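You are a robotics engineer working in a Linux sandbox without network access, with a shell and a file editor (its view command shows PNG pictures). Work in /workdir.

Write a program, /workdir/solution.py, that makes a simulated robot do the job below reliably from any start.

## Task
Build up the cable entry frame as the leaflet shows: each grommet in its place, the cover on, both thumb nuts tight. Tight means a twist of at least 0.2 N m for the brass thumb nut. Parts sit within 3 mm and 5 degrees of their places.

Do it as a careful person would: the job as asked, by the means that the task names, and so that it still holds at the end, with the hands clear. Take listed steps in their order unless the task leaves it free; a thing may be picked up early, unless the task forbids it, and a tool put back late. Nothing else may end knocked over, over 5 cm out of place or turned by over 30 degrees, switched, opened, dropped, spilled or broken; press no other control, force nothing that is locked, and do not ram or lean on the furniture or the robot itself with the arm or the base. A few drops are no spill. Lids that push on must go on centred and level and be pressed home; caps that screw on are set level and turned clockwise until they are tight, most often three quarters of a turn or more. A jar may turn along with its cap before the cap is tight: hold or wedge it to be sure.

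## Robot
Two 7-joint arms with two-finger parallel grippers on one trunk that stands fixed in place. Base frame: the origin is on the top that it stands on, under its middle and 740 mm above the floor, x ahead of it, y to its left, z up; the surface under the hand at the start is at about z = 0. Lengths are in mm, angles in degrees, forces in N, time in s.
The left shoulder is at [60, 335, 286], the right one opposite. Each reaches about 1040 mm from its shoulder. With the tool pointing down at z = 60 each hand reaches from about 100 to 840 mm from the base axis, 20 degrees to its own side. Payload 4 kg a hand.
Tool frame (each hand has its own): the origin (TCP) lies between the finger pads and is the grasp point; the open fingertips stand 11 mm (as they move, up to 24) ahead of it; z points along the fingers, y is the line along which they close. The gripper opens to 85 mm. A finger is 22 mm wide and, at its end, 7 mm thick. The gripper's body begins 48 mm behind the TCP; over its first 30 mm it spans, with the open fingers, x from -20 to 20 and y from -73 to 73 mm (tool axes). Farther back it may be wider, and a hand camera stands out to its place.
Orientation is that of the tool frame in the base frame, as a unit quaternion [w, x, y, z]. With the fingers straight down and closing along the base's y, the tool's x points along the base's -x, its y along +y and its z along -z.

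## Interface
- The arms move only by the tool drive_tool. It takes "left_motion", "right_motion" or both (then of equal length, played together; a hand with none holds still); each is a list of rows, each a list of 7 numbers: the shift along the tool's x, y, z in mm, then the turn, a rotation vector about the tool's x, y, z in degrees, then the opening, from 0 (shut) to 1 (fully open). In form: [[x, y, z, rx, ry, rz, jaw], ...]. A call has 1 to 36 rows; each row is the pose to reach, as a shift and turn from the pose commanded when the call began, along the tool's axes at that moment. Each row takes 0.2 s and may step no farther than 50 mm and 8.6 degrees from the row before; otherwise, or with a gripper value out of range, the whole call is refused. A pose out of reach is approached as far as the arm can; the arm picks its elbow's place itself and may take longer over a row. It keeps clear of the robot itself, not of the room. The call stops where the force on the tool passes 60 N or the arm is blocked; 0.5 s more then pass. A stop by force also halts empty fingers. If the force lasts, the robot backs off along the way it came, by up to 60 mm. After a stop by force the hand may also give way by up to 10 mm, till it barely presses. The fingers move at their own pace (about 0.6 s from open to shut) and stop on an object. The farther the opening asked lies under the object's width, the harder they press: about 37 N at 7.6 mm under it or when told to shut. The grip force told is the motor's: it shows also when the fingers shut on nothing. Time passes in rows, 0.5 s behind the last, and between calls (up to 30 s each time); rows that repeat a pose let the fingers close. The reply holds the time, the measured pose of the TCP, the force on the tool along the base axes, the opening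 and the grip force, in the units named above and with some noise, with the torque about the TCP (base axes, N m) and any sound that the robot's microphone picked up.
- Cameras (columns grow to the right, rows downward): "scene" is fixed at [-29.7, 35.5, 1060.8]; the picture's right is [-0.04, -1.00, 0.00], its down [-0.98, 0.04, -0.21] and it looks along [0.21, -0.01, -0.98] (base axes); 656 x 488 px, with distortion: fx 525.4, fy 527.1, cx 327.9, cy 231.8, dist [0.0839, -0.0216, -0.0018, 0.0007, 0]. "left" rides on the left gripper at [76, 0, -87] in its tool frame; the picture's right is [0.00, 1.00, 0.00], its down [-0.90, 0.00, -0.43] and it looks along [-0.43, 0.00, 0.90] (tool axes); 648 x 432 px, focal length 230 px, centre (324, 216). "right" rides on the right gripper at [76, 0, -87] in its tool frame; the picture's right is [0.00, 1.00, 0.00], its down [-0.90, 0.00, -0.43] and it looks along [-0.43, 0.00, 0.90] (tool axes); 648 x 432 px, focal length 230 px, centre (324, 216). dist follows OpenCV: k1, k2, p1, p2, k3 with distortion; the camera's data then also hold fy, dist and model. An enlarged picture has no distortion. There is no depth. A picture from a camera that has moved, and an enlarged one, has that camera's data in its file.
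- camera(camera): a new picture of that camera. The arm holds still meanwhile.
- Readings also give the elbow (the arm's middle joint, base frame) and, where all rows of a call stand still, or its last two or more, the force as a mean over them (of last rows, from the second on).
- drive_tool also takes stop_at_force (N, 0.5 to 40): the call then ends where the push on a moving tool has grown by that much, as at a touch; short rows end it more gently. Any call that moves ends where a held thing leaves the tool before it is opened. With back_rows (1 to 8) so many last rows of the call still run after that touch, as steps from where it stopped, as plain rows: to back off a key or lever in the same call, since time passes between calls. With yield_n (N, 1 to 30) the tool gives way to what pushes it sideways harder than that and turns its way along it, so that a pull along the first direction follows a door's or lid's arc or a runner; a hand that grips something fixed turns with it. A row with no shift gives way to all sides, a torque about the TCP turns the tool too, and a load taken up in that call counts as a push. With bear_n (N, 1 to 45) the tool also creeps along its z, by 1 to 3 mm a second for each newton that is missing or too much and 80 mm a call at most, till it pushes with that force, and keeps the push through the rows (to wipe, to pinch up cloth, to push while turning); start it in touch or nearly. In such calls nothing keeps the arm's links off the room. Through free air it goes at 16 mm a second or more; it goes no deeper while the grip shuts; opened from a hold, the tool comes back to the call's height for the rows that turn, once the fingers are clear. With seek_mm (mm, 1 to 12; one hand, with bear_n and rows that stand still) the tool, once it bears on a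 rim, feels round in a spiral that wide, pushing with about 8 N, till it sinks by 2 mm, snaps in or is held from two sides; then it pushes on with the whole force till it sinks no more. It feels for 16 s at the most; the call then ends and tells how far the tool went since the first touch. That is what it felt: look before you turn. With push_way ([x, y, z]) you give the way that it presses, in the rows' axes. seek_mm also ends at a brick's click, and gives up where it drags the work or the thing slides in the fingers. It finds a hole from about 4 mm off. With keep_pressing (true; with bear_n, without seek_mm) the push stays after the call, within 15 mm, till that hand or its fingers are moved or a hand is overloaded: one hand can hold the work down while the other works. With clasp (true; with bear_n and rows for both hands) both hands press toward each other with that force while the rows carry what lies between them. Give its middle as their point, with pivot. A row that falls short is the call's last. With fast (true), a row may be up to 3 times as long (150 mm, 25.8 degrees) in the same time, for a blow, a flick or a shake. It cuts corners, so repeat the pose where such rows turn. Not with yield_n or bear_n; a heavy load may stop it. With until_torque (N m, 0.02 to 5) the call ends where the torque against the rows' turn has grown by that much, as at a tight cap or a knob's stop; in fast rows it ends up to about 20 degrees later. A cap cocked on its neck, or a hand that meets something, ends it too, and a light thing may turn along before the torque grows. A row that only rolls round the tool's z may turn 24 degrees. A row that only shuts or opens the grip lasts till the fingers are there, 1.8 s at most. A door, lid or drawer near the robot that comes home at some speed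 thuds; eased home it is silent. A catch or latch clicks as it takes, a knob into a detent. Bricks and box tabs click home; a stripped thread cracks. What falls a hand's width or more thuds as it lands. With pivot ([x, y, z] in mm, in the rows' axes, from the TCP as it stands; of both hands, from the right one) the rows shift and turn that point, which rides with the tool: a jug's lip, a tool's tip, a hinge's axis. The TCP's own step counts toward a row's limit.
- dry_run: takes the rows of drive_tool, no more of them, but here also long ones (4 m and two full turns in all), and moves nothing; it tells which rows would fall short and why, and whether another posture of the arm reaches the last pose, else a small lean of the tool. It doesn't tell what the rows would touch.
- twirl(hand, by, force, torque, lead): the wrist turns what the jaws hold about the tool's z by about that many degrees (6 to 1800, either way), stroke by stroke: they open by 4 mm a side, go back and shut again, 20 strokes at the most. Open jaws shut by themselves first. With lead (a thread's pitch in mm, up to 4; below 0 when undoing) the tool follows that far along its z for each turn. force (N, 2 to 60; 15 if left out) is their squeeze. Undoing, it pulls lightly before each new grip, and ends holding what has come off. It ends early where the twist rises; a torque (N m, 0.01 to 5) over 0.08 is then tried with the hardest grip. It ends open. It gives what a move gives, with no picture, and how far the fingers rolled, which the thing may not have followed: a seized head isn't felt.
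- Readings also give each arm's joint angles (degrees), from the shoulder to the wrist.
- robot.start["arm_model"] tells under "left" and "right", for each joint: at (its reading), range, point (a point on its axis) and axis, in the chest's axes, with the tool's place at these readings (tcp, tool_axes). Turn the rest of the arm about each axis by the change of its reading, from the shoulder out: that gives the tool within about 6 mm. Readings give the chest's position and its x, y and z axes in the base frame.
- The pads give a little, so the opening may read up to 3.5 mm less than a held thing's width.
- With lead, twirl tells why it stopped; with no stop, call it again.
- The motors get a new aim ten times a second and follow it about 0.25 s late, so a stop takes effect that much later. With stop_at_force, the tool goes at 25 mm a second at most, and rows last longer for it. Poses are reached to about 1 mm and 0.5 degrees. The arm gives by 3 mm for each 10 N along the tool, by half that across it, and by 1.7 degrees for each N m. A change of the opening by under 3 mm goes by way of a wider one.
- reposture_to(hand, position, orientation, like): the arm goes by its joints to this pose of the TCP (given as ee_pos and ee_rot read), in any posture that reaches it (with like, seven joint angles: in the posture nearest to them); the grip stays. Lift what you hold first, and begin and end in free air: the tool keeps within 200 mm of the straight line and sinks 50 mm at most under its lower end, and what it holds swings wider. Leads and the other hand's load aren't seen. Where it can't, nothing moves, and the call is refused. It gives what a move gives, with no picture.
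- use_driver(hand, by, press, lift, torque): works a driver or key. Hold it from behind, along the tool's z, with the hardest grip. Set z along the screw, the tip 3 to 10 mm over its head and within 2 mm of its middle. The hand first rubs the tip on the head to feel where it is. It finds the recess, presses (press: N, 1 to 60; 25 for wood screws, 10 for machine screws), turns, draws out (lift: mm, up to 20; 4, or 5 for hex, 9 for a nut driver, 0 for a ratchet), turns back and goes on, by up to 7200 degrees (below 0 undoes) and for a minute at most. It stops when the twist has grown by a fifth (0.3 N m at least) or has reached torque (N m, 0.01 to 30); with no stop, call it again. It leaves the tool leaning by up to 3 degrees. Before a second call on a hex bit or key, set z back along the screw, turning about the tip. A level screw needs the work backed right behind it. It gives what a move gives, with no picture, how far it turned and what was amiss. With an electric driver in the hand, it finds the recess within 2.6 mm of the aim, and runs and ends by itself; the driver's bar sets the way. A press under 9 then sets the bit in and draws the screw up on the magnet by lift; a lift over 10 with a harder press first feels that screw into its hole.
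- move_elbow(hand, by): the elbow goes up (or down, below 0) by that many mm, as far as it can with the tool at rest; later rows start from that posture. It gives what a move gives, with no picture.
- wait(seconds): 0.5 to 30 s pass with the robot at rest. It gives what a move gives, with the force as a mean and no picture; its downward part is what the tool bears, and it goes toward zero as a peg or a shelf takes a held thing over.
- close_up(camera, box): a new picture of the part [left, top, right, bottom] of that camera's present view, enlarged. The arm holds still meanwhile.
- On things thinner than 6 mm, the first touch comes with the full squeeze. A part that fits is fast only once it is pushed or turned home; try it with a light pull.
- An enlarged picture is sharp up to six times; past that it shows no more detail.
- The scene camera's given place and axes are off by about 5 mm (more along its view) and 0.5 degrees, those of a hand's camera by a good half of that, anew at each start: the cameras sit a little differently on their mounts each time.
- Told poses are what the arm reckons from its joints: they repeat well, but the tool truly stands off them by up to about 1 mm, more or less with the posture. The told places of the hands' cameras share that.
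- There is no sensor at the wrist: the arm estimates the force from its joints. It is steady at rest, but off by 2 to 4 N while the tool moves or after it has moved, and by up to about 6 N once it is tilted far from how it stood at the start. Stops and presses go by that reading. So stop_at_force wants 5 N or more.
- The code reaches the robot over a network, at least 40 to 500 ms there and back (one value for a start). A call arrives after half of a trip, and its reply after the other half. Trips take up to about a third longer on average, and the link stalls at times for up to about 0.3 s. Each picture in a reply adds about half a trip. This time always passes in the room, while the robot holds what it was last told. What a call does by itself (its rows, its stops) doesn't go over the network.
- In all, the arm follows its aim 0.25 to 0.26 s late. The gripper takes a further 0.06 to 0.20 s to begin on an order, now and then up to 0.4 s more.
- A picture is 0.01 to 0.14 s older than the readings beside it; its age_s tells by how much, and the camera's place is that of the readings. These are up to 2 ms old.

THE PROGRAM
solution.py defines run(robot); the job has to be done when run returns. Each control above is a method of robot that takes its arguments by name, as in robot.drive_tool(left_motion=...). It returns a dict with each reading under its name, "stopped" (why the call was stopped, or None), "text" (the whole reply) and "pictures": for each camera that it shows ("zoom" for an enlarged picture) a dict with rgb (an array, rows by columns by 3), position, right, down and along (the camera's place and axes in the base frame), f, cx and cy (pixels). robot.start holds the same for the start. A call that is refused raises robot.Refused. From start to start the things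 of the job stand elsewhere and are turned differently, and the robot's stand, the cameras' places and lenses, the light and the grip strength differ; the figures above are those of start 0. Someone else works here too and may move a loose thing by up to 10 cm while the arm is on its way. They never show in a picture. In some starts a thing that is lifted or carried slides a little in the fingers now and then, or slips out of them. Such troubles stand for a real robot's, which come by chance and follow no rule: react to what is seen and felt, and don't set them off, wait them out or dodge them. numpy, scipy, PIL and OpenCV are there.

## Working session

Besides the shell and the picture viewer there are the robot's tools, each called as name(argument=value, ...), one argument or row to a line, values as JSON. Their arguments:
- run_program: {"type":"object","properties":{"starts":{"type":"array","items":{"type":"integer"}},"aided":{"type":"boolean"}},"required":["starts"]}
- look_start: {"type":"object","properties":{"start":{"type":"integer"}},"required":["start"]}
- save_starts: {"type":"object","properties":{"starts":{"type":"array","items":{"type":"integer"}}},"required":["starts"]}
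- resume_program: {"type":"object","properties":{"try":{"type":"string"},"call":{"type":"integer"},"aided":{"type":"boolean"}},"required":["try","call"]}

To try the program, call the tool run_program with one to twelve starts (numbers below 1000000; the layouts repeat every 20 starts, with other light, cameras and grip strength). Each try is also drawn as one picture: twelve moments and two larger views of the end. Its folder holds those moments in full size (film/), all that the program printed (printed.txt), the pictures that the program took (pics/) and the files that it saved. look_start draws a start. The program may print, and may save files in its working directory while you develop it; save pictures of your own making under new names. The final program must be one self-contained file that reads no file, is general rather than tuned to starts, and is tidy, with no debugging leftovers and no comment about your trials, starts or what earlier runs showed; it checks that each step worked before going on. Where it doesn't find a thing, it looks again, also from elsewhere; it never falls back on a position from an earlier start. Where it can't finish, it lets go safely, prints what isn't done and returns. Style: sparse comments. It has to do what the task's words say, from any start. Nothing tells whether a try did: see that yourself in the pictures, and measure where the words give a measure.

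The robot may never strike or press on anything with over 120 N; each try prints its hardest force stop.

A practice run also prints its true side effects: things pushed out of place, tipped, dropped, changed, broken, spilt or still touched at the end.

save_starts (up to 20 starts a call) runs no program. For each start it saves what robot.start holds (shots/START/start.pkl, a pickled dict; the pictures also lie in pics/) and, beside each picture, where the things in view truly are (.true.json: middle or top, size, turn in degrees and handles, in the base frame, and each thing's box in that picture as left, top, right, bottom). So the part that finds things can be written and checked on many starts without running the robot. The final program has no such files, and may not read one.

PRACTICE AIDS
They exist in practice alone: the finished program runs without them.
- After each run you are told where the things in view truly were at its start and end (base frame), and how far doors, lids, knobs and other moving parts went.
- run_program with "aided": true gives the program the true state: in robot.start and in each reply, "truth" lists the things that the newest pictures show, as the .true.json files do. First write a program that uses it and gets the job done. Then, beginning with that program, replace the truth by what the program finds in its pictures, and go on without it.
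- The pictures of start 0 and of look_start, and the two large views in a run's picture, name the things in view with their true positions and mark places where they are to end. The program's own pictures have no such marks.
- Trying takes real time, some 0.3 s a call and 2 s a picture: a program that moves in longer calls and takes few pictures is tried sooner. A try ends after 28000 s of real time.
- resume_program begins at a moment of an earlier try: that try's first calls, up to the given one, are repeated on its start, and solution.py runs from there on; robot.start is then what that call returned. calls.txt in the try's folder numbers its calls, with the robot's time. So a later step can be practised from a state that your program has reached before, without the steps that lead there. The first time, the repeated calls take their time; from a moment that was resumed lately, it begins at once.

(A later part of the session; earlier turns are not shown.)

```bash
cd /workdir; cat > tmp/L <<'E'
#!/bin/sh
# usage: L run t0 t1 [all]
awk -v a=$2 -v b=$3 -v all=$4 '/^ +</{if(on&&all=="s")print;next} {on=($1>=a&&$1<=b)} on&&(all=="a"||!(/= follow/&&!/FAILED/)&&!/frame fit|measure_frame|in_hand|= plan| look [0-9]/)' /workdir/runs/$1/log.txt | cut -c1-${W:-200}
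E
chmod +x tmp/L; grep -c UNWIND runs/017*/log.txt; W=260 tmp/L 017_start48 770 915 a | tail -62
```

```text
runs/017_start24/log.txt:2
runs/017_start38/log.txt:10
runs/017_start41/log.txt:5
runs/017_start42/log.txt:1
runs/017_start43/log.txt:1
runs/017_start46/log.txt:1
runs/017_start48/log.txt:0
runs/017_start56/log.txt:8
 891.0   348   UNREACHED left ([[ 184.6 -314.3  330. ] h180.0 [ 0.5 -0.2]], [[400.   67.9 330. ] h125.7 [ 0. -0.]], [[350. 450. 330.] h90.0 [ 0. -0.]], [[350. 450. 330.] h90.0 [ 0. -0.]]) ['left hand would fall short: row 2, 3 (row 2: joint 4, 6 at its end (1 
 891.0   348 PRINT Looking again: the left hand finds no way to its rest
 891.0   348 > clear_hand ()
 891.0   348 > survey ()
 891.0   348   UNREACHED left ([[ 184.6 -314.3  330. ] h180.0 [ 0.5 -0.2]], [[300. 150. 330.] h90.0 [ 0. -0.]], [[300. 150. 330.] h90.0 [ 0. -0.]]) ['left hand would fall short: row 2, 3 (row 2: joint 4, 6 at its end (1 is at the shoulder); short by 20.0 mm an
 891.0   348   UNREACHED left ([[ 184.6 -314.3  330. ] h180.0 [ 0.5 -0.2]], [[260.  -82.1 330. ] h128.9 [-0. -0.]], [[300. 150. 330.] h90.0 [ 0. -0.]], [[300. 150. 330.] h90.0 [ 0. -0.]]) ['left hand would fall short: row 2, 3 (row 2: joint 4, 6 at its end (1 
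 891.0   348   UNREACHED left ([[ 184.6 -314.3  330. ] h180.0 [ 0.5 -0.2]], [[330.  -82.1 330. ] h136.2 [ 0. -0.]], [[300. 150. 330.] h90.0 [ 0. -0.]], [[300. 150. 330.] h90.0 [ 0. -0.]]) ['left hand would fall short: row 2, 3 (row 2: joint 4, 6 at its end (1 
 891.0   348   UNREACHED left ([[ 184.6 -314.3  330. ] h180.0 [ 0.5 -0.2]], [[400.  -82.1 330. ] h142.5 [-0. -0.]], [[300. 150. 330.] h90.0 [ 0. -0.]], [[300. 150. 330.] h90.0 [ 0. -0.]]) ['left hand would fall short: row 2, 3 (row 2: joint 4, 6 at its end (1 
 891.0   348   UNREACHED left ([[ 184.6 -314.3  330. ] h180.0 [ 0.5 -0.2]], [[300. 450. 330.] h90.0 [ 0. -0.]], [[300. 450. 330.] h90.0 [ 0. -0.]]) ['left hand would fall short: row 2, 3 (row 2: joint 4, 6 at its end (1 is at the shoulder); short by 20.0 mm an
 891.0   348   UNREACHED left ([[ 184.6 -314.3  330. ] h180.0 [ 0.5 -0.2]], [[260.   67.9 330. ] h108.6 [-0. -0.]], [[300. 450. 330.] h90.0 [ 0. -0.]], [[300. 450. 330.] h90.0 [ 0. -0.]]) ['left hand would fall short: row 2, 3 (row 2: joint 4, 6 at its end (1 
 891.0   348   UNREACHED left ([[ 184.6 -314.3  330. ] h180.0 [ 0.5 -0.2]], [[330.   67.9 330. ] h117.1 [-0. -0.]], [[300. 450. 330.] h90.0 [ 0. -0.]], [[300. 450. 330.] h90.0 [ 0. -0.]]) ['left hand would fall short: row 2, 3 (row 2: joint 4, 6 at its end (1 
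 891.0   348   UNREACHED left ([[ 184.6 -314.3  330. ] h180.0 [ 0.5 -0.2]], [[400.   67.9 330. ] h123.6 [-0. -0.]], [[300. 450. 330.] h90.0 [ 0. -0.]], [[300. 450. 330.] h90.0 [ 0. -0.]]) ['left hand would fall short: row 2, 3 (row 2: joint 4, 6 at its end (1 
 891.0   348 > park (left)
 891.0   348   UNREACHED left ([[ 184.6 -314.3  330. ] h180.0 [ 0.5 -0.2]], [[300. 520. 330.] h90.0 [ 0. -0.]], [[300. 520. 330.] h90.0 [ 0. -0.]]) ['left hand would fall short: row 2, 3 (row 2: joint 4, 6 at its end (1 is at the shoulder); short by 20.0 mm an
 891.0   348   UNREACHED left ([[ 184.6 -314.3  330. ] h180.0 [ 0.5 -0.2]], [[260.  102.9 330. ] h106.7 [ 0. -0.]], [[300. 520. 330.] h90.0 [ 0. -0.]], [[300. 520. 330.] h90.0 [ 0. -0.]]) ['left hand would fall short: row 2, 3 (row 2: joint 4, 6 at its end (1 
 891.0   348   UNREACHED left ([[ 184.6 -314.3  330. ] h180.0 [ 0.5 -0.2]], [[330.  102.9 330. ] h115.3 [-0. -0.]], [[300. 520. 330.] h90.0 [ 0. -0.]], [[300. 520. 330.] h90.0 [ 0. -0.]]) ['left hand would fall short: row 2, 3 (row 2: joint 4, 6 at its end (1 
 891.0   348   UNREACHED left ([[ 184.6 -314.3  330. ] h180.0 [ 0.5 -0.2]], [[400.  102.9 330. ] h121.6 [-0. -0.]], [[300. 520. 330.] h90.0 [ 0. -0.]], [[300. 520. 330.] h90.0 [ 0. -0.]]) ['left hand would fall short: row 2, 3 (row 2: joint 4, 6 at its end (1 
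 891.0   348   UNREACHED left ([[ 184.6 -314.3  330. ] h180.0 [ 0.5 -0.2]], [[350. 450. 330.] h90.0 [ 0. -0.]], [[350. 450. 330.] h90.0 [ 0. -0.]]) ['left hand would fall short: row 2, 3 (row 2: joint 4, 6 at its end (1 is at the shoulder); short by 20.0 mm an
 891.0   348   UNREACHED left ([[ 184.6 -314.3  330. ] h180.0 [ 0.5 -0.2]], [[260.   67.9 330. ] h110.6 [ 0. -0.]], [[350. 450. 330.] h90.0 [ 0. -0.]], [[350. 450. 330.] h90.0 [ 0. -0.]]) ['left hand would fall short: row 2, 3 (row 2: joint 4, 6 at its end (1 
 891.0   348   UNREACHED left ([[ 184.6 -314.3  330. ] h180.0 [ 0.5 -0.2]], [[330.   67.9 330. ] h119.1 [-0. -0.]], [[350. 450. 330.] h90.0 [ 0. -0.]], [[350. 450. 330.] h90.0 [ 0. -0.]]) ['left hand would fall short: row 2, 3 (row 2: joint 4, 6 at its end (1 
 891.0   348   UNREACHED left ([[ 184.6 -314.3  330. ] h180.0 [ 0.5 -0.2]], [[400.   67.9 330. ] h125.7 [ 0. -0.]], [[350. 450. 330.] h90.0 [ 0. -0.]], [[350. 450. 330.] h90.0 [ 0. -0.]]) ['left hand would fall short: row 2, 3 (row 2: joint 4, 6 at its end (1 
 891.0   348 PRINT Looking again: the left hand finds no way to its rest
 891.0   348 > clear_hand ()
 891.0   348 > survey ()
 891.0   348   UNREACHED left ([[ 184.6 -314.3  330. ] h180.0 [ 0.5 -0.2]], [[300. 150. 330.] h90.0 [ 0. -0.]], [[300. 150. 330.] h90.0 [ 0. -0.]]) ['left hand would fall short: row 2, 3 (row 2: joint 4, 6 at its end (1 is at the shoulder); short by 20.0 mm an
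 891.0   348   UNREACHED left ([[ 184.6 -314.3  330. ] h180.0 [ 0.5 -0.2]], [[260.  -82.1 330. ] h128.9 [-0. -0.]], [[300. 150. 330.] h90.0 [ 0. -0.]], [[300. 150. 330.] h90.0 [ 0. -0.]]) ['left hand would fall short: row 2, 3 (row 2: joint 4, 6 at its end (1 
 891.0   348   UNREACHED left ([[ 184.6 -314.3  330. ] h180.0 [ 0.5 -0.2]], [[330.  -82.1 330. ] h136.2 [ 0. -0.]], [[300. 150. 330.] h90.0 [ 0. -0.]], [[300. 150. 330.] h90.0 [ 0. -0.]]) ['left hand would fall short: row 2, 3 (row 2: joint 4, 6 at its end (1 
 891.0   348   UNREACHED left ([[ 184.6 -314.3  330. ] h180.0 [ 0.5 -0.2]], [[400.  -82.1 330. ] h142.5 [-0. -0.]], [[300. 150. 330.] h90.0 [ 0. -0.]], [[300. 150. 330.] h90.0 [ 0. -0.]]) ['left hand would fall short: row 2, 3 (row 2: joint 4, 6 at its end (1 
 891.0   348   UNREACHED left ([[ 184.6 -314.3  330. ] h180.0 [ 0.5 -0.2]], [[300. 450. 330.] h90.0 [ 0. -0.]], [[300. 450. 330.] h90.0 [ 0. -0.]]) ['left hand would fall short: row 2, 3 (row 2: joint 4, 6 at its end (1 is at the shoulder); short by 20.0 mm an
 891.0   348   UNREACHED left ([[ 184.6 -314.3  330. ] h180.0 [ 0.5 -0.2]], [[260.   67.9 330. ] h108.6 [-0. -0.]], [[300. 450. 330.] h90.0 [ 0. -0.]], [[300. 450. 330.] h90.0 [ 0. -0.]]) ['left hand would fall short: row 2, 3 (row 2: joint 4, 6 at its end (1 
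 891.0   348   UNREACHED left ([[ 184.6 -314.3  330. ] h180.0 [ 0.5 -0.2]], [[330.   67.9 330. ] h117.1 [-0. -0.]], [[300. 450. 330.] h90.0 [ 0. -0.]], [[300. 450. 330.] h90.0 [ 0. -0.]]) ['left hand would fall short: row 2, 3 (row 2: joint 4, 6 at its end (1 
 891.0   348   UNREACHED left ([[ 184.6 -314.3  330. ] h180.0 [ 0.5 -0.2]], [[400.   67.9 330. ] h123.6 [-0. -0.]], [[300. 450. 330.] h90.0 [ 0. -0.]], [[300. 450. 330.] h90.0 [ 0. -0.]]) ['left hand would fall short: row 2, 3 (row 2: joint 4, 6 at its end (1 
 891.0   348 > park (left)
 891.0   348   UNREACHED left ([[ 184.6 -314.3  330. ] h180.0 [ 0.5 -0.2]], [[300. 520. 330.] h90.0 [ 0. -0.]], [[300. 520. 330.] h90.0 [ 0. -0.]]) ['left hand would fall short: row 2, 3 (row 2: joint 4, 6 at its end (1 is at the shoulder); short by 20.0 mm an
 891.0   348   UNREACHED left ([[ 184.6 -314.3  330. ] h180.0 [ 0.5 -0.2]], [[260.  102.9 330. ] h106.7 [ 0. -0.]], [[300. 520. 330.] h90.0 [ 0. -0.]], [[300. 520. 330.] h90.0 [ 0. -0.]]) ['left hand would fall short: row 2, 3 (row 2: joint 4, 6 at its end (1 
 891.0   348   UNREACHED left ([[ 184.6 -314.3  330. ] h180.0 [ 0.5 -0.2]], [[330.  102.9 330. ] h115.3 [-0. -0.]], [[300. 520. 330.] h90.0 [ 0. -0.]], [[300. 520. 330.] h90.0 [ 0. -0.]]) ['left hand would fall short: row 2, 3 (row 2: joint 4, 6 at its end (1 
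 891.0   348   UNREACHED left ([[ 184.6 -314.3  330. ] h180.0 [ 0.5 -0.2]], [[400.  102.9 330. ] h121.6 [-0. -0.]], [[300. 520. 330.] h90.0 [ 0. -0.]], [[300. 520. 330.] h90.0 [ 0. -0.]]) ['left hand would fall short: row 2, 3 (row 2: joint 4, 6 at its end (1 
 891.0   349   UNREACHED left ([[ 184.6 -314.3  330. ] h180.0 [ 0.5 -0.2]], [[350. 450. 330.] h90.0 [ 0. -0.]], [[350. 450. 330.] h90.0 [ 0. -0.]]) ['left hand would fall short: row 2, 3 (row 2: joint 4, 6 at its end (1 is at the shoulder); short by 20.0 mm an
 891.0   349   UNREACHED left ([[ 184.6 -314.3  330. ] h180.0 [ 0.5 -0.2]], [[260.   67.9 330. ] h110.6 [ 0. -0.]], [[350. 450. 330.] h90.0 [ 0. -0.]], [[350. 450. 330.] h90.0 [ 0. -0.]]) ['left hand would fall short: row 2, 3 (row 2: joint 4, 6 at its end (1 
 891.0   349   UNREACHED left ([[ 184.6 -314.3  330. ] h180.0 [ 0.5 -0.2]], [[330.   67.9 330. ] h119.1 [-0. -0.]], [[350. 450. 330.] h90.0 [ 0. -0.]], [[350. 450. 330.] h90.0 [ 0. -0.]]) ['left hand would fall short: row 2, 3 (row 2: joint 4, 6 at its end (1 
 891.0   349   UNREACHED left ([[ 184.6 -314.3  330. ] h180.0 [ 0.5 -0.2]], [[400.   67.9 330. ] h125.7 [ 0. -0.]], [[350. 450. 330.] h90.0 [ 0. -0.]], [[350. 450. 330.] h90.0 [ 0. -0.]]) ['left hand would fall short: row 2, 3 (row 2: joint 4, 6 at its end (1 
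 891.0   349 PRINT Looking again: the left hand finds no way to its rest
 891.0   349 > clear_hand ()
 891.0   349 > park (left)
 891.0   349   UNREACHED left ([[ 184.6 -314.3  330. ] h180.0 [ 0.5 -0.2]], [[300. 520. 330.] h90.0 [ 0. -0.]], [[300. 520. 330.] h90.0 [ 0. -0.]]) ['left hand would fall short: row 2, 3 (row 2: joint 4, 6 at its end (1 is at the shoulder); short by 20.0 mm an
 891.0   349   UNREACHED left ([[ 184.6 -314.3  330. ] h180.0 [ 0.5 -0.2]], [[260.  102.9 330. ] h106.7 [ 0. -0.]], [[300. 520. 330.] h90.0 [ 0. -0.]], [[300. 520. 330.] h90.0 [ 0. -0.]]) ['left hand would fall short: row 2, 3 (row 2: joint 4, 6 at its end (1 
 891.0   349   UNREACHED left ([[ 184.6 -314.3  330. ] h180.0 [ 0.5 -0.2]], [[330.  102.9 330. ] h115.3 [-0. -0.]], [[300. 520. 330.] h90.0 [ 0. -0.]], [[300. 520. 330.] h90.0 [ 0. -0.]]) ['left hand would fall short: row 2, 3 (row 2: joint 4, 6 at its end (1 
 891.0   349   UNREACHED left ([[ 184.6 -314.3  330. ] h180.0 [ 0.5 -0.2]], [[400.  102.9 330. ] h121.6 [-0. -0.]], [[300. 520. 330.] h90.0 [ 0. -0.]], [[300. 520. 330.] h90.0 [ 0. -0.]]) ['left hand would fall short: row 2, 3 (row 2: joint 4, 6 at its end (1 
 891.0   349   UNREACHED left ([[ 184.6 -314.3  330. ] h180.0 [ 0.5 -0.2]], [[350. 450. 330.] h90.0 [ 0. -0.]], [[350. 450. 330.] h90.0 [ 0. -0.]]) ['left hand would fall short: row 2, 3 (row 2: joint 4, 6 at its end (1 is at the shoulder); short by 20.0 mm an
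 891.0   349   UNREACHED left ([[ 184.6 -314.3  330. ] h180.0 [ 0.5 -0.2]], [[260.   67.9 330. ] h110.6 [ 0. -0.]], [[350. 450. 330.] h90.0 [ 0. -0.]], [[350. 450. 330.] h90.0 [ 0. -0.]]) ['left hand would fall short: row 2, 3 (row 2: joint 4, 6 at its end (1 
 891.0   349   UNREACHED left ([[ 184.6 -314.3  330. ] h180.0 [ 0.5 -0.2]], [[330.   67.9 330. ] h119.1 [-0. -0.]], [[350. 450. 330.] h90.0 [ 0. -0.]], [[350. 450. 330.] h90.0 [ 0. -0.]]) ['left hand would fall short: row 2, 3 (row 2: joint 4, 6 at its end (1 
 891.0   349   UNREACHED left ([[ 184.6 -314.3  330. ] h180.0 [ 0.5 -0.2]], [[400.   67.9 330. ] h125.7 [ 0. -0.]], [[350. 450. 330.] h90.0 [ 0. -0.]], [[350. 450. 330.] h90.0 [ 0. -0.]]) ['left hand would fall short: row 2, 3 (row 2: joint 4, 6 at its end (1 
 891.0   349 PRINT The hands are not clear: the left hand finds no way to its rest
 891.0   349 PRINT Not done, still to be fitted: nut
 891.0   349   UNREACHED left ([[ 184.6 -314.3  330. ] h180.0 [ 0.5 -0.2]], [[266.4  39.1 330. ] h0.2 [ 0. -0.]], [[266.4  39.1 199.3] h0.2 [ 0. -0.]]) ['left hand would fall short: row 1 (row 1: joint 4, 6 at its end (1 is at the shoulder); short by 20.0 mm a
 891.0   349   UNREACHED left ([[ 184.6 -314.3  330. ] h180.0 [ 0.5 -0.2]], [[ 260.  -137.6  330. ] h90.1 [ 0. -0.]], [[266.4  39.1 330. ] h0.2 [ 0. -0.]], [[266.4  39.1 199.3] h0.2 [ 0. -0.]]) ['left hand would fall short: row 1 (row 1: joint 4, 6 at its end 
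 891.0   349   UNREACHED left ([[ 184.6 -314.3  330. ] h180.0 [ 0.5 -0.2]], [[ 330.  -137.6  330. ] h96.9 [-0. -0.]], [[266.4  39.1 330. ] h0.2 [ 0. -0.]], [[266.4  39.1 199.3] h0.2 [ 0. -0.]]) ['left hand would fall short: row 1 (row 1: joint 4, 6 at its end 
 891.0   349   UNREACHED left ([[ 184.6 -314.3  330. ] h180.0 [ 0.5 -0.2]], [[ 400.  -137.6  330. ] h103.0 [-0. -0.]], [[266.4  39.1 330. ] h0.2 [ 0. -0.]], [[266.4  39.1 199.3] h0.2 [ 0. -0.]]) ['left hand would fall short: row 2 (row 2: joint 4, 6 at its end
 906.5   349   = follow left 28 [[266.6  38.9 200.2] h0.5 [0.3 0.2]] err[ 0.2 -0.2  0.9] F[0.6, -2.1, -0.3] Tz0.05 o85.2 g0.0 q[-102, -17, -146, 111, -11, 56, 141]   
 906.5   349   look 99 left f598
 906.5   349 > park (left)
 911.0   349   = follow left 19 [[299.5 520.3 331.2] h89.8 [-0.2 -0. ]] err[-0.5  0.3  1.2] F[-0.5, -0.4, -2.1] Tz0.07 o85.2 g0.0 q[-115, 16, -93, 101, 16, 80, 109]   
```

```bash
cd /workdir; cat > tmp/L <<'E'
#!/bin/sh
# usage: L run t0 t1 [a|s]
awk -v a=$2 -v b=$3 -v all=$4 '/^ +</{if(on&&all=="s")print;next} {on=($1>=a&&$1<=b)} on&&/UNREACHED/{n++; if(n<3){i=index($0,"would fall"); print $1,"UNREACHED",$4,substr($0,i+17,110)}; next} on{n=0} on&&!/frame fit|measure_frame/&&(all=="a"||!(/= follow/&&!/FAILED/)&&!/in_hand|= plan| look [0-9]/)' /workdir/runs/$1/log.txt | sed 's/  */ /g' | cut -c1-${W:-200}
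E
tmp/L 017_start48 825 891 a | head -42
```

```text
 825.2 343 = follow left 12 [[310.3 114.3 117.5] h-107.5 [0.1 0.1]] err[-0.1 -0.3 -0.1] F[0.6, -0.9, -1.9] Tz0.0 o36.4 g0.0 q[-90, -69, -76, 122, -65, 90, -37] 
 826.1 343 = follow left 2 [[310.1 114.6 118.8] h-107.5 [0.1 0.1]] err[-0.6 0. 0.1] F[-0.3, 0.3, -0.6] Tz0.03 o36.4 g0.0 q[-90, -69, -76, 122, -64, 90, -37] 
 827.5 343 = follow left 2 [[310. 114.6 118.9] h-107.5 [-0.2 0.1]] err[-0.4 0. 0.2] F[0.6, -0.2, -0.4] Tz0.04 o25.2 g37.8 q[-90, -69, -76, 122, -64, 90, -38] 
 831.9 343 = follow left 12 [[310. 114.9 117.9] h2.3 [-0.1 -0.1]] err[-0.3 0.3 -0.1] F[-2.0, 3.9, 1.1] Tz0.05 o25.2 g38.0 q[-120, -22, -150, 123, -18, 38, 160] 
 833.0 343 = follow left 2 [[310.3 114.5 118.1] h2.3 [-0.1 -0.1]] err[ 0.1 -0.2 0.1] F[-0.8, -0.1, -1.8] Tz-0.02 o36.0 g0.0 q[-120, -22, -150, 123, -18, 39, 160] 
 837.5 343 = follow left 12 [[310.5 115.3 117.8] h-107.2 [0.1 0.2]] err[ 0.3 0.7 -0.2] F[0.1, -0.8, 0.1] Tz0.05 o36.0 g0.1 q[-91, -70, -74, 122, -65, 92, -37] 
 838.4 343 = follow left 2 [[310.9 114.8 119.2] h-107.6 [0.1 0.1]] err[0.2 0.2 0.5] F[-0.2, 0.9, -1.9] Tz0.07 o36.0 g0.1 q[-91, -70, -74, 122, -65, 92, -36] 
 839.8 343 = follow left 2 [[310.4 114.9 119.1] h-107.6 [-0.5 -0.2]] err[-0.4 0.2 0.2] F[-2.8, -0.3, -1.9] Tz0.11 o25.6 g37.3 q[-91, -70, -74, 122, -65, 92, -36] 
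 844.2 343 = follow left 12 [[309.9 115.1 117.5] h2.3 [-0.1 0.2]] err[-0.7 0.3 -0.7] F[-3.1, 0.1, -0.5] Tz0.14 o25.6 g37.5 q[-121, -22, -152, 123, -17, 39, 159] 
 845.4 343 = follow left 2 [[310.9 114.5 118.5] h2.3 [-0.1 0.2]] err[ 0.6 -0.4 0.6] F[-1.0, -0.1, -0.3] Tz0.05 o36.4 g0.0 q[-121, -22, -151, 123, -17, 39, 159] 
 849.8 343 = follow left 12 [[310.7 114. 118.5] h-107.7 [ 0.1 -0.1]] err[ 0.1 -0.7 0.4] F[-0.3, 0.9, -0.2] Tz-0.02 o36.4 g0.0 q[-90, -69, -76, 122, -65, 90, -37] 
 850.8 343 = follow left 2 [[310.8 114.2 118.1] h-107.8 [ 0. -0.2]] err[ 0.1 -0.4 -0.6] F[-0.3, -0.1, 0.3] Tz-0.02 o36.4 g0.1 q[-90, -69, -76, 122, -65, 90, -37] 
 852.4 343 = follow left 2 [[310.2 114.7 118.3] h-107.8 [-0.1 -0.2]] err[-0.5 0.3 -0.2] F[-3.1, 1.7, -1.6] Tz0.03 o26.0 g37.4 q[-90, -69, -76, 122, -64, 90, -37] 
 856.0 343 = follow left 12 [[309.8 114.3 116.8] h73.4 [ 0.1 -0.1]] err[-0.7 -0.2 -0.8] F[-2.4, -0.9, -0.4] Tz-0.03 o25.6 g37.6 q[-106, -27, -130, 123, -31, 44, 102] FAILED stopped in row 10 (left han
 857.1 343 = follow left 2 [[310.3 115.2 116.7] h74.1 [ 0.1 -0.1]] err[ 0.5 0.9 -0.1] F[-0.9, -1.2, -1.8] Tz0.04 o36.0 g0.1 q[-106, -27, -130, 123, -31, 44, 102] 
 860.5 343 = follow left 9 [[310.3 115.1 117. ] h-107.1 [-0.1 0.5]] err[0.3 0.4 0.2] F[0.6, -1.5, -2.6] Tz-0.04 o36.0 g0.0 q[-90, -70, -74, 122, -65, 92, -37] 
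 861.5 343 = follow left 2 [[310.2 115.1 119.1] h-107.8 [0.2 0.1]] err[-0.5 0.5 0.4] F[-1.0, -0.6, -2.2] Tz-0.17 o36.0 g0.2 q[-90, -70, -74, 122, -65, 92, -36] 
 862.4 343 = follow left 2 [[310.8 114.4 118.9] h-107.8 [-0.1 -0.2]] err[ 0.1 -0.2 0.2] F[0.6, 0.8, -0.8] Tz-0.14 o36.0 g0.1 q[-91, -70, -75, 122, -65, 92, -36] 
 863.6 343 = follow left 2 [[310.4 114.5 119. ] h-107.8 [-0.1 -0.2]] err[-0.3 -0. 0.2] F[-0.9, 0.9, -1.3] Tz-0.07 o25.6 g38.4 q[-91, -70, -75, 122, -65, 92, -36] 
 864.7 343 = follow left 12 [[310.4 115.1 118.7] h-116.9 [-0.3 -0.2]] err[-0.2 0.6 0.6] F[-0.6, 2.0, -2.0] Tz-0.06 o25.2 g37.5 q[-90, -65, -79, 122, -63, 86, -30] FAILED stopped in row 3 (left hand): 
 864.7 343 = tighten None
 864.7 343 > release (45.00)
 865.9 343 = follow left 2 [[310.4 115.1 118.7] h-116.2 [-0.3 -0.3]] err[0. 0. 0.] F[0.8, 1.1, -2.8] Tz0.17 o34.4 g0.1 q[-90, -65, -79, 122, -63, 86, -30] 
 867.1 343 = follow left 3 [[310.3 115.3 163.9] h-116.2 [-0.2 -0.3]] err[-0.1 0.2 0.2] F[0.7, -0.5, -2.2] Tz-0.06 o34.4 g0.1 q[-88, -61, -74, 118, -57, 89, -33] 
 867.1 343 look 97 left f993
 867.1 343 = over_seat 0.87 h 0.05 <nut [310.3 114.2 98.3] yaw-89.8 z[0.0, 0.0, 1.0] s1.00>
 867.1 344 = plan (3.20, <grasp left [[ 186.1 -313. 28.7] h180.0 [ 1.6 -0.8]] w25 j39 direct=True>)
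 867.1 344 = choose (<nut [ 185.8 -313.6 7.3] yaw0.1 z[-0.01, -0.03, 1.0] s0.88>, <nut [75. 0. 99.] yaw0.0 z[0.0, 0.0, 1.0] s1.00>)
 867.1 344 = plan (3.20, <grasp left [[ 186.1 -313. 28.7] h180.0 [ 1.6 -0.8]] w25 j39 direct=True>)
 872.9 344 = follow left 16 [[ 186.7 -314. 73.7] h180.0 [ 1.6 -1.1]] err[ 0.6 -1. -0. ] F[0.1, -0.8, -1.3] Tz0.15 o39.2 g0.1 q[-85, -67, -125, 53, -52, 79, -53] 
 872.9 344 look 98 left f1182
 872.9 345 recognise (0.93, < [ 184.3 -313.8 7.4] yaw-0.2 z[0.0, -0.0, 1.0] s1.00>)
 872.9 345 = look_again <nut [ 184.3 -313.8 7.4] yaw-0.2 z[0.0, -0.0, 1.0] s1.00>
 872.9 345 = plan (3.79, <grasp left [[ 184.3 -313.8 28.8] h-180.0 [0.2 0.1]] w25 j39 direct=True>)
 872.9 345 > take (<grasp left [[ 184.3 -313.8 28.8] h-180.0 [0.2 0.1]] w25 j39 direct=True>, <nut [ 184.3 -313.8 7.4] yaw-0.2 z[0.0, -0.0, 1.0] s1.00>)
 874.6 345 = follow left 2 [[ 184.6 -313.7 64.1] h180.0 [0.1 0.3]] err[0.3 0.1 0.3] F[0.6, 0.1, -2.6] Tz0.06 o39.2 g0.0 q[-84, -68, -124, 52, -51, 79, -54] 
 876.8 345 = follow left 2 [[ 184.5 -314.3 28.7] h180.0 [0.1 0.3]] err[ 0.2 -0.5 -0.1] F[0.5, 0.9, -1.9] Tz0.01 o39.2 g0.1 q[-84, -71, -125, 53, -53, 76, -54] 
 878.1 345 = follow left 2 [[ 184.6 -314.3 28.5] h180.0 [ 0.3 -0.2]] err[ 0.2 -0.3 -0.3] F[0.4, 0.5, -1.3] Tz-0.04 o25.6 g30.5 q[-85, -71, -125, 53, -53, 76, -53] 
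 879.5 345 = follow left 4 [[ 184.8 -314.4 74. ] h180.0 [ 0.3 -0.2]] err[ 0.3 -0.3 0.3] F[-0.2, -0.9, -2.0] Tz0.12 o16.4 g0.1 q[-85, -68, -125, 51, -51, 80, -55] 
 879.5 345 > insert (<nut [75. 0. 99.] yaw0.0 z[0.0, 0.0, 1.0] s1.00>)
 880.5 345 = follow left 18 [[ 184.7 -314.8 75.7] h180.0 [ 0.5 -0.2]] err[-126.6 -278.9 -76.1] F[1.2, 0.8, 0.5] Tz0.14 o16.4 g0.0 q[-85, -68, -124, 51, -51, 80, -55] FAILED stopped in row 1 (left hand
 880.5 345 PRINT Looking again: the left hand stopped: stopped in row 1 (left hand): the held thing left the tool; the commanded pose is now the measured one
```

```bash
cd /workdir; tmp/L 017_start48 655 826 a | grep -v "recognise" | awk '!/follow/ || /FAILED/ || / 12 \[/' | cut -c1-215
```

```text
 658.4 299 INJECT low <nut [310.3 116. 107.7] yaw60.0 z[-0.0, -0.01, 1.0] s1.00>
 661.0 299 PRINT Looking again: injected slip
 661.0 299 > clear_hand ()
 661.0 299 > put_down ()
 661.0 299 look 86 right f1013
 661.0 299 = in_hand 0.97
 661.0 299 = measure_load [ 0.6 0. 26.8] lean [-0.5 -0.1]
 662.8 299 = follow right 11 [[288.3 107.6 149.6] h10.0 [-0.2 0. ]] err[59.9 31.6 90.3] F[0.4, 0.7, 1.1] Tz0.09 o16.4 g0.1 q[37, 42, -44, 89, 32, 62, 102] FAILED stopped in row 4 (right hand): the hel
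 662.8 299 PRINT Looking again: the right hand stopped: stopped in row 4 (right hand): the held thing left the tool; the commanded pose is now the measured one
 662.8 299 > clear_hand ()
 662.8 299 > release (65.00)
 665.3 299 > survey ()
 669.9 299 look 87 right f502
 669.9 299 look 88 right f502
 672.9 299 look 89 right f502
 672.9 300 look 90 right f502
 672.9 300 > park (right)
 676.8 300 look 91 left f502
 676.8 300 look 92 left f502
 680.0 300 look 93 left f496
 680.0 300 look 94 left f496
 680.0 319 = survey < [310.7 41.6 -0.4] yaw-89.9 z[-0.0, 0.0, 1.0] s1.00>
 680.0 319 > search_frame ()
 703.8 319 look 95 left f680
 703.8 319 = over_seat 0.80 h 6.75 <nut [309.5 114.6 98.3] yaw-89.8 z[0.0, 0.0, 1.0] s1.00>
 703.8 319 = over_seat 0.19 h 0.04 <nut [309.9 -35.4 98.4] yaw-89.8 z[0.0, 0.0, 1.0] s1.00>
 703.8 343 = find_strays (<nut [309.6 114.6 105.1] yaw-89.8 z[0.0, -0.0, 1.0] s1.00>){'nut': 1}
 703.8 343 = choose (<nut [309.6 114.6 105.1] yaw-89.8 z[0.0, -0.0, 1.0] s1.00>, <nut [-75. 0. 99.] yaw0.0 z[0.0, 0.0, 1.0] s1.00>)
 703.8 343 > reach_for_nut (<nut [309.6 114.6 105.1] yaw-89.8 z[0.0, -0.0, 1.0] s1.00>, <nut [-75. 0. 99.] yaw0.0 z[0.0, 0.0, 1.0] s1.00>)
 736.8 343 look 96 left f621
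 739.5 343 > tighten (<nut [-75. 0. 99.] yaw0.0 z[0.0, 0.0, 1.0] s1.00>)
 748.2 343 = follow left 12 [[310.1 115. 117.4] h1.8 [-0. -0.1]] err[-0.5 0.4 -0.1] F[-1.1, 4.6, -1.9] Tz0.06 o25.2 g37.7 q[-120, -22, -150, 123, -18, 38, 161] 
 754.6 343 = follow left 12 [[311. 114.6 117.3] h-107.1 [-0. 0.2]] err[ 0.8 -0.3 -0.1] F[-0.5, 0.4, -0.9] Tz-0.05 o36.0 g0.0 q[-91, -70, -74, 122, -65, 92, -37] 
 762.8 343 = follow left 12 [[309.8 114.8 117.7] h1.9 [-0.1 0.3]] err[-0.7 -0.1 -0.2] F[-2.8, -1.5, -0.5] Tz-0.03 o25.6 g38.1 q[-120, -22, -150, 123, -18, 39, 161] 
 768.5 343 = follow left 12 [[310.5 114.8 118.3] h-107.2 [ 0. -0.2]] err[0.2 0. 0.4] F[1.0, -1.3, -0.7] Tz0.04 o36.4 g0.1 q[-91, -70, -74, 122, -65, 92, -36] 
 776.4 343 = follow left 12 [[309.7 114.8 117.4] h2.1 [ 0.1 -0. ]] err[-0.7 0. -0.2] F[-2.3, 2.0, -0.1] Tz0.11 o25.6 g38.0 q[-121, -22, -152, 123, -17, 38, 159] 
 783.0 343 = follow left 12 [[311.5 114.9 118.1] h-107.4 [-0. 0.2]] err[1.6 0.1 0.7] F[-0.9, -0.8, -0.6] Tz0.02 o36.4 g0.1 q[-90, -69, -76, 122, -64, 90, -37] 
 791.4 343 = follow left 12 [[310.6 114.9 118.1] h1.9 [-0. -0.3]] err[0.2 0.6 0. ] F[0.9, 5.2, 2.0] Tz0.11 o25.2 g38.1 q[-121, -22, -152, 123, -16, 38, 159] 
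 798.1 343 = follow left 12 [[310. 113.5 117.8] h-107.5 [0.2 0.1]] err[-0.5 -1.2 -0.2] F[-1.4, 0.1, -1.3] Tz0.02 o36.0 g0.1 q[-90, -71, -74, 122, -65, 92, -36] 
 806.9 343 = follow left 12 [[310.1 114.9 117.5] h2.3 [-0. -0.1]] err[-0.6 0.4 -0.4] F[-1.4, 1.8, -0.6] Tz0.2 o25.6 g37.6 q[-120, -22, -150, 123, -17, 38, 160] FAILED stopped in row 12 (left hand): th
 812.5 343 = follow left 12 [[310.5 115.2 117.4] h-107.6 [-0.1 0.2]] err[ 0.4 0.3 -0.1] F[-1.6, -0.3, -0.4] Tz-0.11 o36.4 g0.0 q[-91, -70, -74, 122, -65, 92, -36] 
 819.6 343 = follow left 12 [[310.1 115.1 117.4] h2.2 [-0. -0.1]] err[-0.3 0.7 -0.3] F[-2.1, 2.6, -0.9] Tz-0.03 o26.0 g37.2 q[-121, -22, -151, 123, -17, 38, 159] 
 825.2 343 = follow left 12 [[310.3 114.3 117.5] h-107.5 [0.1 0.1]] err[-0.1 -0.3 -0.1] F[0.6, -0.9, -1.9] Tz0.0 o36.4 g0.0 q[-90, -69, -76, 122, -65, 90, -37] 
```

```bash
cd /workdir; for r in 41 43 56; do echo == $r; awk '/> tighten/{on=1;print} /= tighten/{on=0} on&&/follow/&&/g[1-9][0-9]\./&&!/ 2 \[/{print}' runs/017_start$r/log.txt | sed 's/  */ /g; s/= follow//; s/\[ *-*[0-9.]* *-*[0-9.]*\]\] err\[[^]]*\]//; s/q\[.*\] //; s/(.* hand): the torque.*/TQ/' | cut -c1-130; done; grep "over_seat.*nut" runs/017_start{41,43,56}/log.txt | cut -c1-120
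```

```text
== 41
1984.1 1322 > tighten (<nut [-75. 0. 99.] yaw0.0 z[0.0, 0.0, 1.0] s1.00>)
1996.5 1322  right 12 [[309.4 -34.7 117.1] h116.4  F[-2.2, 0.8, 1.9] Tz-0.01 o25.5 g31.0 
2009.1 1322  right 12 [[309.1 -34. 117.8] h116.8  F[-6.4, -5.0, 1.7] Tz-0.18 o25.5 g31.0 
2021.3 1322  right 12 [[308.9 -34. 117.6] h116.5  F[-4.0, -2.6, 1.5] Tz-0.12 o24.8 g31.3 
2034.3 1322  right 12 [[309.2 -34.4 118. ] h116.5 [-0.2 0. ]] err[-0.7 0.5 -0.2] F[-5.6, -3.7, 1.1] Tz-0.17 o25.5 g31.2 
2048.3 1322  right 12 [[309.1 -34.2 117.7] h116.4  F[-5.9, -4.5, 0.7] Tz-0.17 o25.5 g31.0 
2061.7 1323  right 12 [[309.4 -34.7 118.2] h116.1  F[0.6, -5.0, 2.2] Tz-0.22 o25.3 g30.8 
2075.2 1323  right 12 [[309.3 -34.5 117.9] h116.2  F[-1.5, -3.3, 1.0] Tz-0.27 o25.5 g30.7 
2089.1 1323  right 12 [[309.3 -34.8 116.9] h-172.9  F[0.0, -1.3, 1.7] Tz-0.32 o26.0 g30.4 FAILED stopped in row 10 TQ
2103.1 1323  right 12 [[307.9 -32.3 117.2] h117.6  F[-1.3, 2.2, 1.2] Tz0.1 o25.5 g31.0 
2113.8 1323  right 12 [[309.7 -34.9 115.9] h-33.1  F[0.1, -0.5, 1.3] Tz-0.44 o25.5 g30.5 FAILED stopped in row 4 TQ
2121.1 1323  right 12 [[308.7 -34.9 117.5] h5.4 [-0.1 0. ]] err[-1.3 -0.1 -0.7] F[-2.8, -0.3, 2.0] Tz-0.22 o25.3 g30.8 FAILED stop
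2183.1 1328 > tighten (<nut [75. 0. 99.] yaw0.0 z[0.0, 0.0, 1.0] s1.00>)
2195.8 1328  left 12 [[ 310.7 -185.6 118.6] h-21.7  F[-0.4, 1.7, 1.5] Tz0.14 o25.5 g31.5 
2209.9 1328  left 12 [[ 309.7 -185.2 118.9] h-21.7  F[-0.7, 3.6, 2.9] Tz0.17 o26.0 g30.8 
2222.6 1328  left 12 [[ 310. -185. 118.4] h-21.3  F[0.4, 3.0, 2.8] Tz0.18 o25.3 g30.2 
2236.7 1328  left 12 [[ 310.5 -185.5 117.9] h-21.3  F[2.2, 0.2, 2.4] Tz0.07 o25.5 g31.3 
2249.1 1328  left 12 [[ 310.3 -185.4 118.7] h-21.1  F[1.9, -0.5, 1.7] Tz0.07 o26.0 g31.0 
2261.8 1328  left 12 [[ 310. -185.2 118.1] h-21.4  F[2.8, -0.3, 3.3] Tz0.18 o25.3 g30.7 
2272.1 1328  left 12 [[ 309.2 -185.2 119.4] h-163.8  F[-0.4, -0.1, 2.5] Tz-0.05 o25.5 g30.9 FAILED stopped in row 3 TQ
2281.7 1328  left 12 [[ 309.6 -184.6 118.7] h103.6  F[-0.6, 1.6, 2.5] Tz0.13 o25.5 g31.4 FAILED stopped in row 7 TQ
== 43
 611.4 284 > tighten (<nut [-75. 0. 99.] yaw0.0 z[0.0, 0.0, 1.0] s1.00>)
 623.5 284  right 12 [[310.4 64.3 118.7] h124.5  F[-1.2, 0.7, 1.1] Tz-0.18 o25.2 g29.2 
 635.1 284  right 12 [[310.1 64.9 119.2] h124.5  F[-1.6, 5.1, 1.6] Tz-0.18 o25.6 g29.1 
 647.2 284  right 12 [[310. 65. 118.4] h124.6 [-0.3 -0. ]] err[-0.1 0.5 0.1] F[-0.4, 3.0, 0.4] Tz-0.03 o25.6 g28.1 
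 658.9 284  right 12 [[310.1 64.7 119.2] h124.3  F[-0.4, 4.2, -0.2] Tz-0.24 o25.2 g28.9 
 670.6 284  right 12 [[310. 64.7 118.2] h124.5  F[1.3, 3.8, 0.8] Tz-0.05 o25.6 g28.7 
 682.3 284  right 12 [[310.3 64.4 118.2] h124.5  F[0.0, 0.6, 0.2] Tz-0.1 o26.0 g28.9 
 694.1 284  right 12 [[310.3 64.4 118.7] h124.2  F[-1.4, 1.1, -1.2] Tz-0.22 o25.2 g29.0 
 705.4 284  right 12 [[311. 64.7 118.7] h169.4  F[2.8, 1.2, 0.2] Tz-0.28 o25.6 g28.8 FAILED stopped in row 11 TQ
 716.4 284  right 12 [[309.9 64.8 116.9] h-97.9  F[-1.7, 1.2, 1.3] Tz-0.14 o25.2 g28.6 FAILED stopped in row 7 TQ
 832.2 325 > tighten (<nut [75. 0. 99.] yaw0.0 z[0.0, 0.0, 1.0] s1.00>)
 847.2 325  left 12 [[310.9 -85.5 118.4] h-15.9  F[0.6, -1.5, -0.9] Tz0.08 o25.6 g28.7 
 860.2 325  left 12 [[310.3 -85.2 118.2] h-16.4  F[1.2, 2.9, -0.9] Tz0.14 o25.2 g29.2 
 877.4 325  left 12 [[310.3 -85.4 117.9] h-16.1  F[3.1, 0.5, 0.0] Tz0.14 o25.2 g28.7 
 893.5 325  left 12 [[310.4 -85.3 119. ] h-15.9  F[2.8, 1.2, -1.4] Tz0.12 o25.6 g28.4 
 906.1 325  left 12 [[309.8 -85.2 117.7] h-16.1  F[3.7, 0.4, -1.0] Tz0.04 o25.6 g29.0 
 920.7 325  left 12 [[310. -85.4 118.2] h-16.1  F[-2.4, -0.5, 0.0] Tz0.17 o25.2 g28.6 
 936.6 325  left 12 [[310.3 -85.4 117.5] h-16.4 [0.1 0. ]] err[ 0.5 0.3 -0.8] F[-2.6, 4.4, -0.3] Tz0.11 o25.2 g28.6 
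 949.5 325  left 12 [[309.9 -85.4 118.3] h61.8  F[0.2, 1.3, 0.6] Tz0.18 o25.6 g28.9 FAILED stopped in row 9 TQ
 957.7 325  left 12 [[309. -85.9 117.1] h-149.0  F[-1.1, -2.7, -1.1] Tz-0.1 o25.2 g28.8 FAILED stopped in row 3 TQ
== 56
1124.3 412 > tighten (<nut [-75. 0. 99.] yaw0.0 z[0.0, 0.0, 1.0] s1.00>)
1141.8 412  right 12 [[210.2 64.6 118.7] h135.8  F[0.9, -3.4, 2.2] Tz0.05 o25.5 g30.7 
1155.6 412  right 12 [[210.2 64.4 118.9] h136.0  F[3.5, -3.0, 0.6] Tz0.1 o25.5 g30.9 
1175.8 412  right 12 [[209.9 65. 118.7] h135.7  F[1.8, -0.3, 0.3] Tz0.15 o25.2 g30.5 
1191.2 412  right 12 [[210. 65. 118.3] h136.0  F[5.3, 0.0, 1.1] Tz0.0 o25.5 g30.5 
1205.2 412  right 12 [[209.8 64.6 118.8] h135.7 [-0.1 -0. ]] err[-0.1 -0.5 -0.2] F[5.0, 1.1, 0.8] Tz0.04 o25.9 g30.4 
1219.2 412  right 12 [[210.1 64.8 118.3] h136.0  F[5.3, 1.2, 0.1] Tz0.09 o25.2 g30.7 
1233.8 412  right 12 [[210.1 64.5 118.9] h136.1 [-0.3 0. ]] err[ 0.4 -0.6 -0.2] F[5.0, -0.4, 1.0] Tz0.14 o25.5 g30.8 
1250.7 412  right 12 [[210. 65.2 119. ] h-149.7  F[3.8, 0.5, 2.8] Tz-0.06 o25.9 g30.9 FAILED stopped in row 10 TQ
1260.7 412  right 12 [[209.3 64.9 118.5] h18.6  F[2.2, 0.5, 1.1] Tz-0.13 o25.2 g30.6 FAILED stopped in row 3 TQ
1489.2 481 > tighten (<nut [75. 0. 99.] yaw0.0 z[0.0, 0.0, 1.0] s1.00>)
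1503.1 481  right 12 [[209.9 -85.3 118. ] h125.2  F[3.8, -1.0, 1.1] Tz-0.02 o25.5 g30.7 
1521.5 481  right 12 [[209.8 -85. 118.7] h125.3  F[6.3, -3.3, 1.6] Tz-0.07 o25.2 g31.2 
1535.3 481  right 12 [[209.9 -85.2 117.7] h125.5  F[3.1, -2.5, 0.5] Tz-0.06 o25.2 g30.6 
1548.5 481  right 12 [[209.9 -85.2 118.6] h125.4  F[2.2, -2.7, 3.5] Tz-0.13 o25.5 g30.4 
1562.6 481  right 12 [[210.1 -85.4 118. ] h125.5 [-0.3 -0. ]] err[ 0.3 -0.5 -0.3] F[3.4, 0.1, 2.8] Tz-0.08 o25.5 g31.2 
1576.4 481  right 12 [[210.3 -85.5 118.1] h124.9  F[5.7, -3.0, 2.5] Tz-0.05 o25.2 g30.7 
1592.5 481  right 12 [[209.8 -85.1 117.9] h125.4  F[4.0, -3.2, 0.9] Tz-0.06 o25.5 g30.6 
1607.0 481  right 12 [[209.6 -85.1 117.3] h-170.7  F[-0.3, -1.0, 0.9] Tz-0.1 o25.2 g31.0 FAILED stopped in row 11 TQ
1617.4 481  right 12 [[209.1 -84.7 117.3] h-9.8  F[0.9, 1.2, 0.6] Tz-0.22 o25.2 g30.4 FAILED stopped in row 4 TQ
runs/017_start41/log.txt:2123.7  1323   = over_seat 0.92 h 0.20 <nut [310.  -35.2  98.5] yaw-90.1 z[0.0, -0.0, 1.0] s1.0
runs/017_start41/log.txt:2284.4  1328   = over_seat 0.91 h 1.12 <nut [ 309.5 -185.    98.7] yaw-90.1 z[0.0, -0.0, 1.0] s
runs/017_start43/log.txt: 718.9   284   = over_seat 0.87 h -1.61 <nut [310.3  63.9  98.9] yaw-89.9 z[-0.0, 0.0, 1.0] s1.
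runs/017_start43/log.txt: 776.8   300   = over_seat 0.13 h -1.02 <nut [311.1 -85.5  98.6] yaw-89.9 z[-0.0, 0.0, 1.0] s1.
runs/017_start43/log.txt: 960.1   326   = over_seat 0.94 h 0.92 <nut [310.  -85.1  98.6] yaw-89.9 z[-0.0, 0.0, 1.0] s1.0
runs/017_start56/log.txt: 799.7   194   = over_seat 0.17 h 7.57 <nut [210.8  65.7  99. ] yaw-90.0 z[-0.0, 0.0, 1.0] s1.0
runs/017_start56/log.txt: 799.7   194   = over_seat 0.20 h -0.38 <nut [210.9 -84.3  98.8] yaw-90.0 z[-0.0, 0.0, 1.0] s1.
runs/017_start56/log.txt: 842.6   223   = over_seat 0.11 h 0.51 <nut [210.5  65.4  99.3] yaw-89.9 z[-0.0, 0.0, 1.0] s1.0
runs/017_start56/log.txt: 842.6   223   = over_seat 0.11 h 32.68 <nut [210.7 -84.6  99.1] yaw-89.9 z[-0.0, 0.0, 1.0] s1.
runs/017_start56/log.txt:1264.1   413   = over_seat 0.90 h 0.62 <nut [210.1  64.6  99.2] yaw-90.0 z[-0.0, 0.0, 1.0] s1.0
runs/017_start56/log.txt:1620.8   481   = over_seat 0.95 h 0.12 <nut [209.9 -84.7  99.1] yaw-90.0 z[-0.0, 0.0, 1.0] s1.0
```

```bash
cd /workdir; grep -h "  twirl\|> tighten" runs/013_start{27,29,30,31,32,34,36,37,39}/log.txt | sed 's/  */ /g' | cut -d' ' -f4- | awk '/tighten/{printf "\n"; next} {printf "%s/%s z%s r%s %s | ", $2,$3,$6,$7, ($9=="None"?"":substr($0,index($0,$9),75))}' | cut -c1-520
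```

```text
720/0.35 z127.2] r720.0  | 720/0.35 z125.9] r720.0  | 720/0.35 z125.4] r621.0  | 720/0.35 z125.1] r2.0 the twist at the wrist rose to the torque asked for  | 
720/0.35 z127.3] r720.0  | 720/0.35 z126.3] r720.0  | 720/0.35 z125.8] r494.0 the twist at the wrist rose to the torque asked for  | 90/0.35 z125.7] r1.0 the twist at the wrist rose to the torque asked for  | 
720/0.35 z127.7] r720.0  | 720/0.35 z127.6] r720.0  | 720/0.35 z130.9] r470.0 the grip shut on nothing  | 90/0.35 z130.9] r0.0 the jaws are shut, and hold nothing  | 90/0.35 z130.9] r0.0 the jaws are shut, and hold nothing  | 90/0.35 z130.9] r0.0 the jaws are shut, and hold nothing  | 90/0.35 z130.9] r0.0 the jaws are shut, and hold nothing  | 90/0.35 z130.9] r0.0 the jaws are shut, and hold nothing  | 90/0.35 z130.9] r0.0 the jaws are shut, and hold nothing  | 90/0.35 z130.9] r0.0 the jaws are shut, and hold nothi
720/0.35 z123.7] r720.0  | 720/0.35 z122.9] r720.0  | 720/0.35 z122.8] r483.0 the twist at the wrist rose to the torque asked for  | 90/0.35 z122.7] r90.0  | 720/0.35 z122.7] r1.0 the twist at the wrist rose to the torque asked for  | 
720/0.35 z124.4] r720.0  | 720/0.35 z123.3] r720.0  | 720/0.35 z122.7] r488.0 the twist at the wrist rose to the torque asked for  | 90/0.35 z123.0] r90.0  | 720/0.35 z123.3] r150.0 the twist at the wrist rose to the torque asked for  | 90/0.35 z123.0] r90.0  | 720/0.35 z122.9] r1.0 the twist at the wrist rose to the torque asked for  | 
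720/0.35 z126.3] r720.0  | 720/0.35 z124.9] r720.0  | 720/0.35 z125.2] r493.0 the twist at the wrist rose to the torque asked for  | 90/0.35 z126.3] r90.0  | 720/0.35 z130.3] r118.0 the grip shut on nothing  | 90/0.35 z130.3] r0.0 the jaws are shut, and hold nothing  | 90/0.35 z130.3] r0.0 the jaws are shut, and hold nothing  | 90/0.35 z130.3] r0.0 the jaws are shut, and hold nothing  | 90/0.35 z130.3] r0.0 the jaws are shut, and hold nothing  | 90/0.35 z130.3] r0.0 the jaws are shut, and hold nothing  | 
720/0.35 z127.6] r720.0  | 720/0.35 z126.0] r720.0  | 720/0.35 z125.0] r496.0 the twist at the wrist rose to the torque asked for  | 90/0.35 z124.9] r1.0 the twist at the wrist rose to the torque asked for  | 
720/0.35 z128.6] r720.0  | 720/0.35 z127.8] r540.0  | 720/0.35 z127.4] r550.0  | 720/0.35 z126.8] r87.0 the twist at the wrist rose to the torque asked for  | 90/0.35 z126.4] r57.0 the twist at the wrist rose to the torque asked for  | 90/0.35 z126.4] r57.0 the twist at the wrist rose to the torque asked for  | 0.35/[259.9, z58.0 r4 twist at the wrist rose to the torque asked for  | 0.35/[260.1, z0.0 r2 twist at the wrist rose to the torque asked for  | 
720/0.35 z123.8] r720.0  | 720/0.35 z121.7] r720.0  | 720/0.35 z120.9] r504.0 the twist at the wrist rose to the torque asked for  | 90/0.35 z120.7] r90.0  | 720/0.35 z120.8] r512.0  | 720/0.35 z120.7] r2.0 the twist at the wrist rose to the torque asked for  | 
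720/0.35 z124.1] r720.0  | 720/0.35 z123.6] r720.0  | 720/0.35 z121.9] r690.0  | 720/0.35 z122.7] r178.0 the twist at the wrist rose to the torque asked for  | 90/0.35 z122.8] r90.0  | 720/0.35 z122.4] r720.0  | 720/0.35 z121.7] r89.0 the twist at the wrist rose to the torque asked for  | 90/0.35 z121.7] r90.0  | 720/0.35 z121.9] r479.0 the twist at the wrist rose to the torque asked for  | 90/0.35 z121.7] r90.0  | 
720/0.35 z126.5] r720.0  | 720/0.35 z125.7] r720.0  | 720/0.35 z124.9] r478.0 the twist at the wrist rose to the torque asked for  | 90/0.35 z124.8] r1.0 the twist at the wrist rose to the torque asked for  | 
720/0.35 z126.6] r720.0  | 720/0.35 z125.4] r720.0  | 720/0.35 z125.3] r500.0 the twist at the wrist rose to the torque asked for  | 90/0.35 z125.5] r90.0  | 720/0.35 z125.5] r50.0 the twist at the wrist rose to the torque asked for  | 90/0.35 z125.6] r30.0 the twist at the wrist rose to the torque asked for  | 90/0.35 z125.7] r22.0 the twist at the wrist rose to the torque asked for  | 90/0.35 z125.9] r90.0  | 720/0.35 z126.4] r281.0 the twist at the wrist rose to the torque asked for  | 90/0.35 z126.3] r90.0  | 
720/0.35 z125.0] r720.0  | 720/0.35 z123.4] r720.0  | 720/0.35 z123.3] r534.0 it turns too hard, or the strokes slip, at about 0.27 N m  | 90/0.35 z124.0] r90.0  | 720/0.35 z124.7] r108.0 it turns too hard, or the strokes slip, at about 0.28 N m  | 90/0.35 z125.1] r90.0  | 720/0.35 z127.1] r265.0 it turns too hard, or the strokes slip, at about 0.29 N m  | 90/0.35 z130.5] r41.0 the grip shut on nothing  | 90/0.35 z130.5] r0.0 the jaws are shut, and hold nothing  | 90/0.35 z130.5] r0.0 the jaws are shut, and hold no
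```

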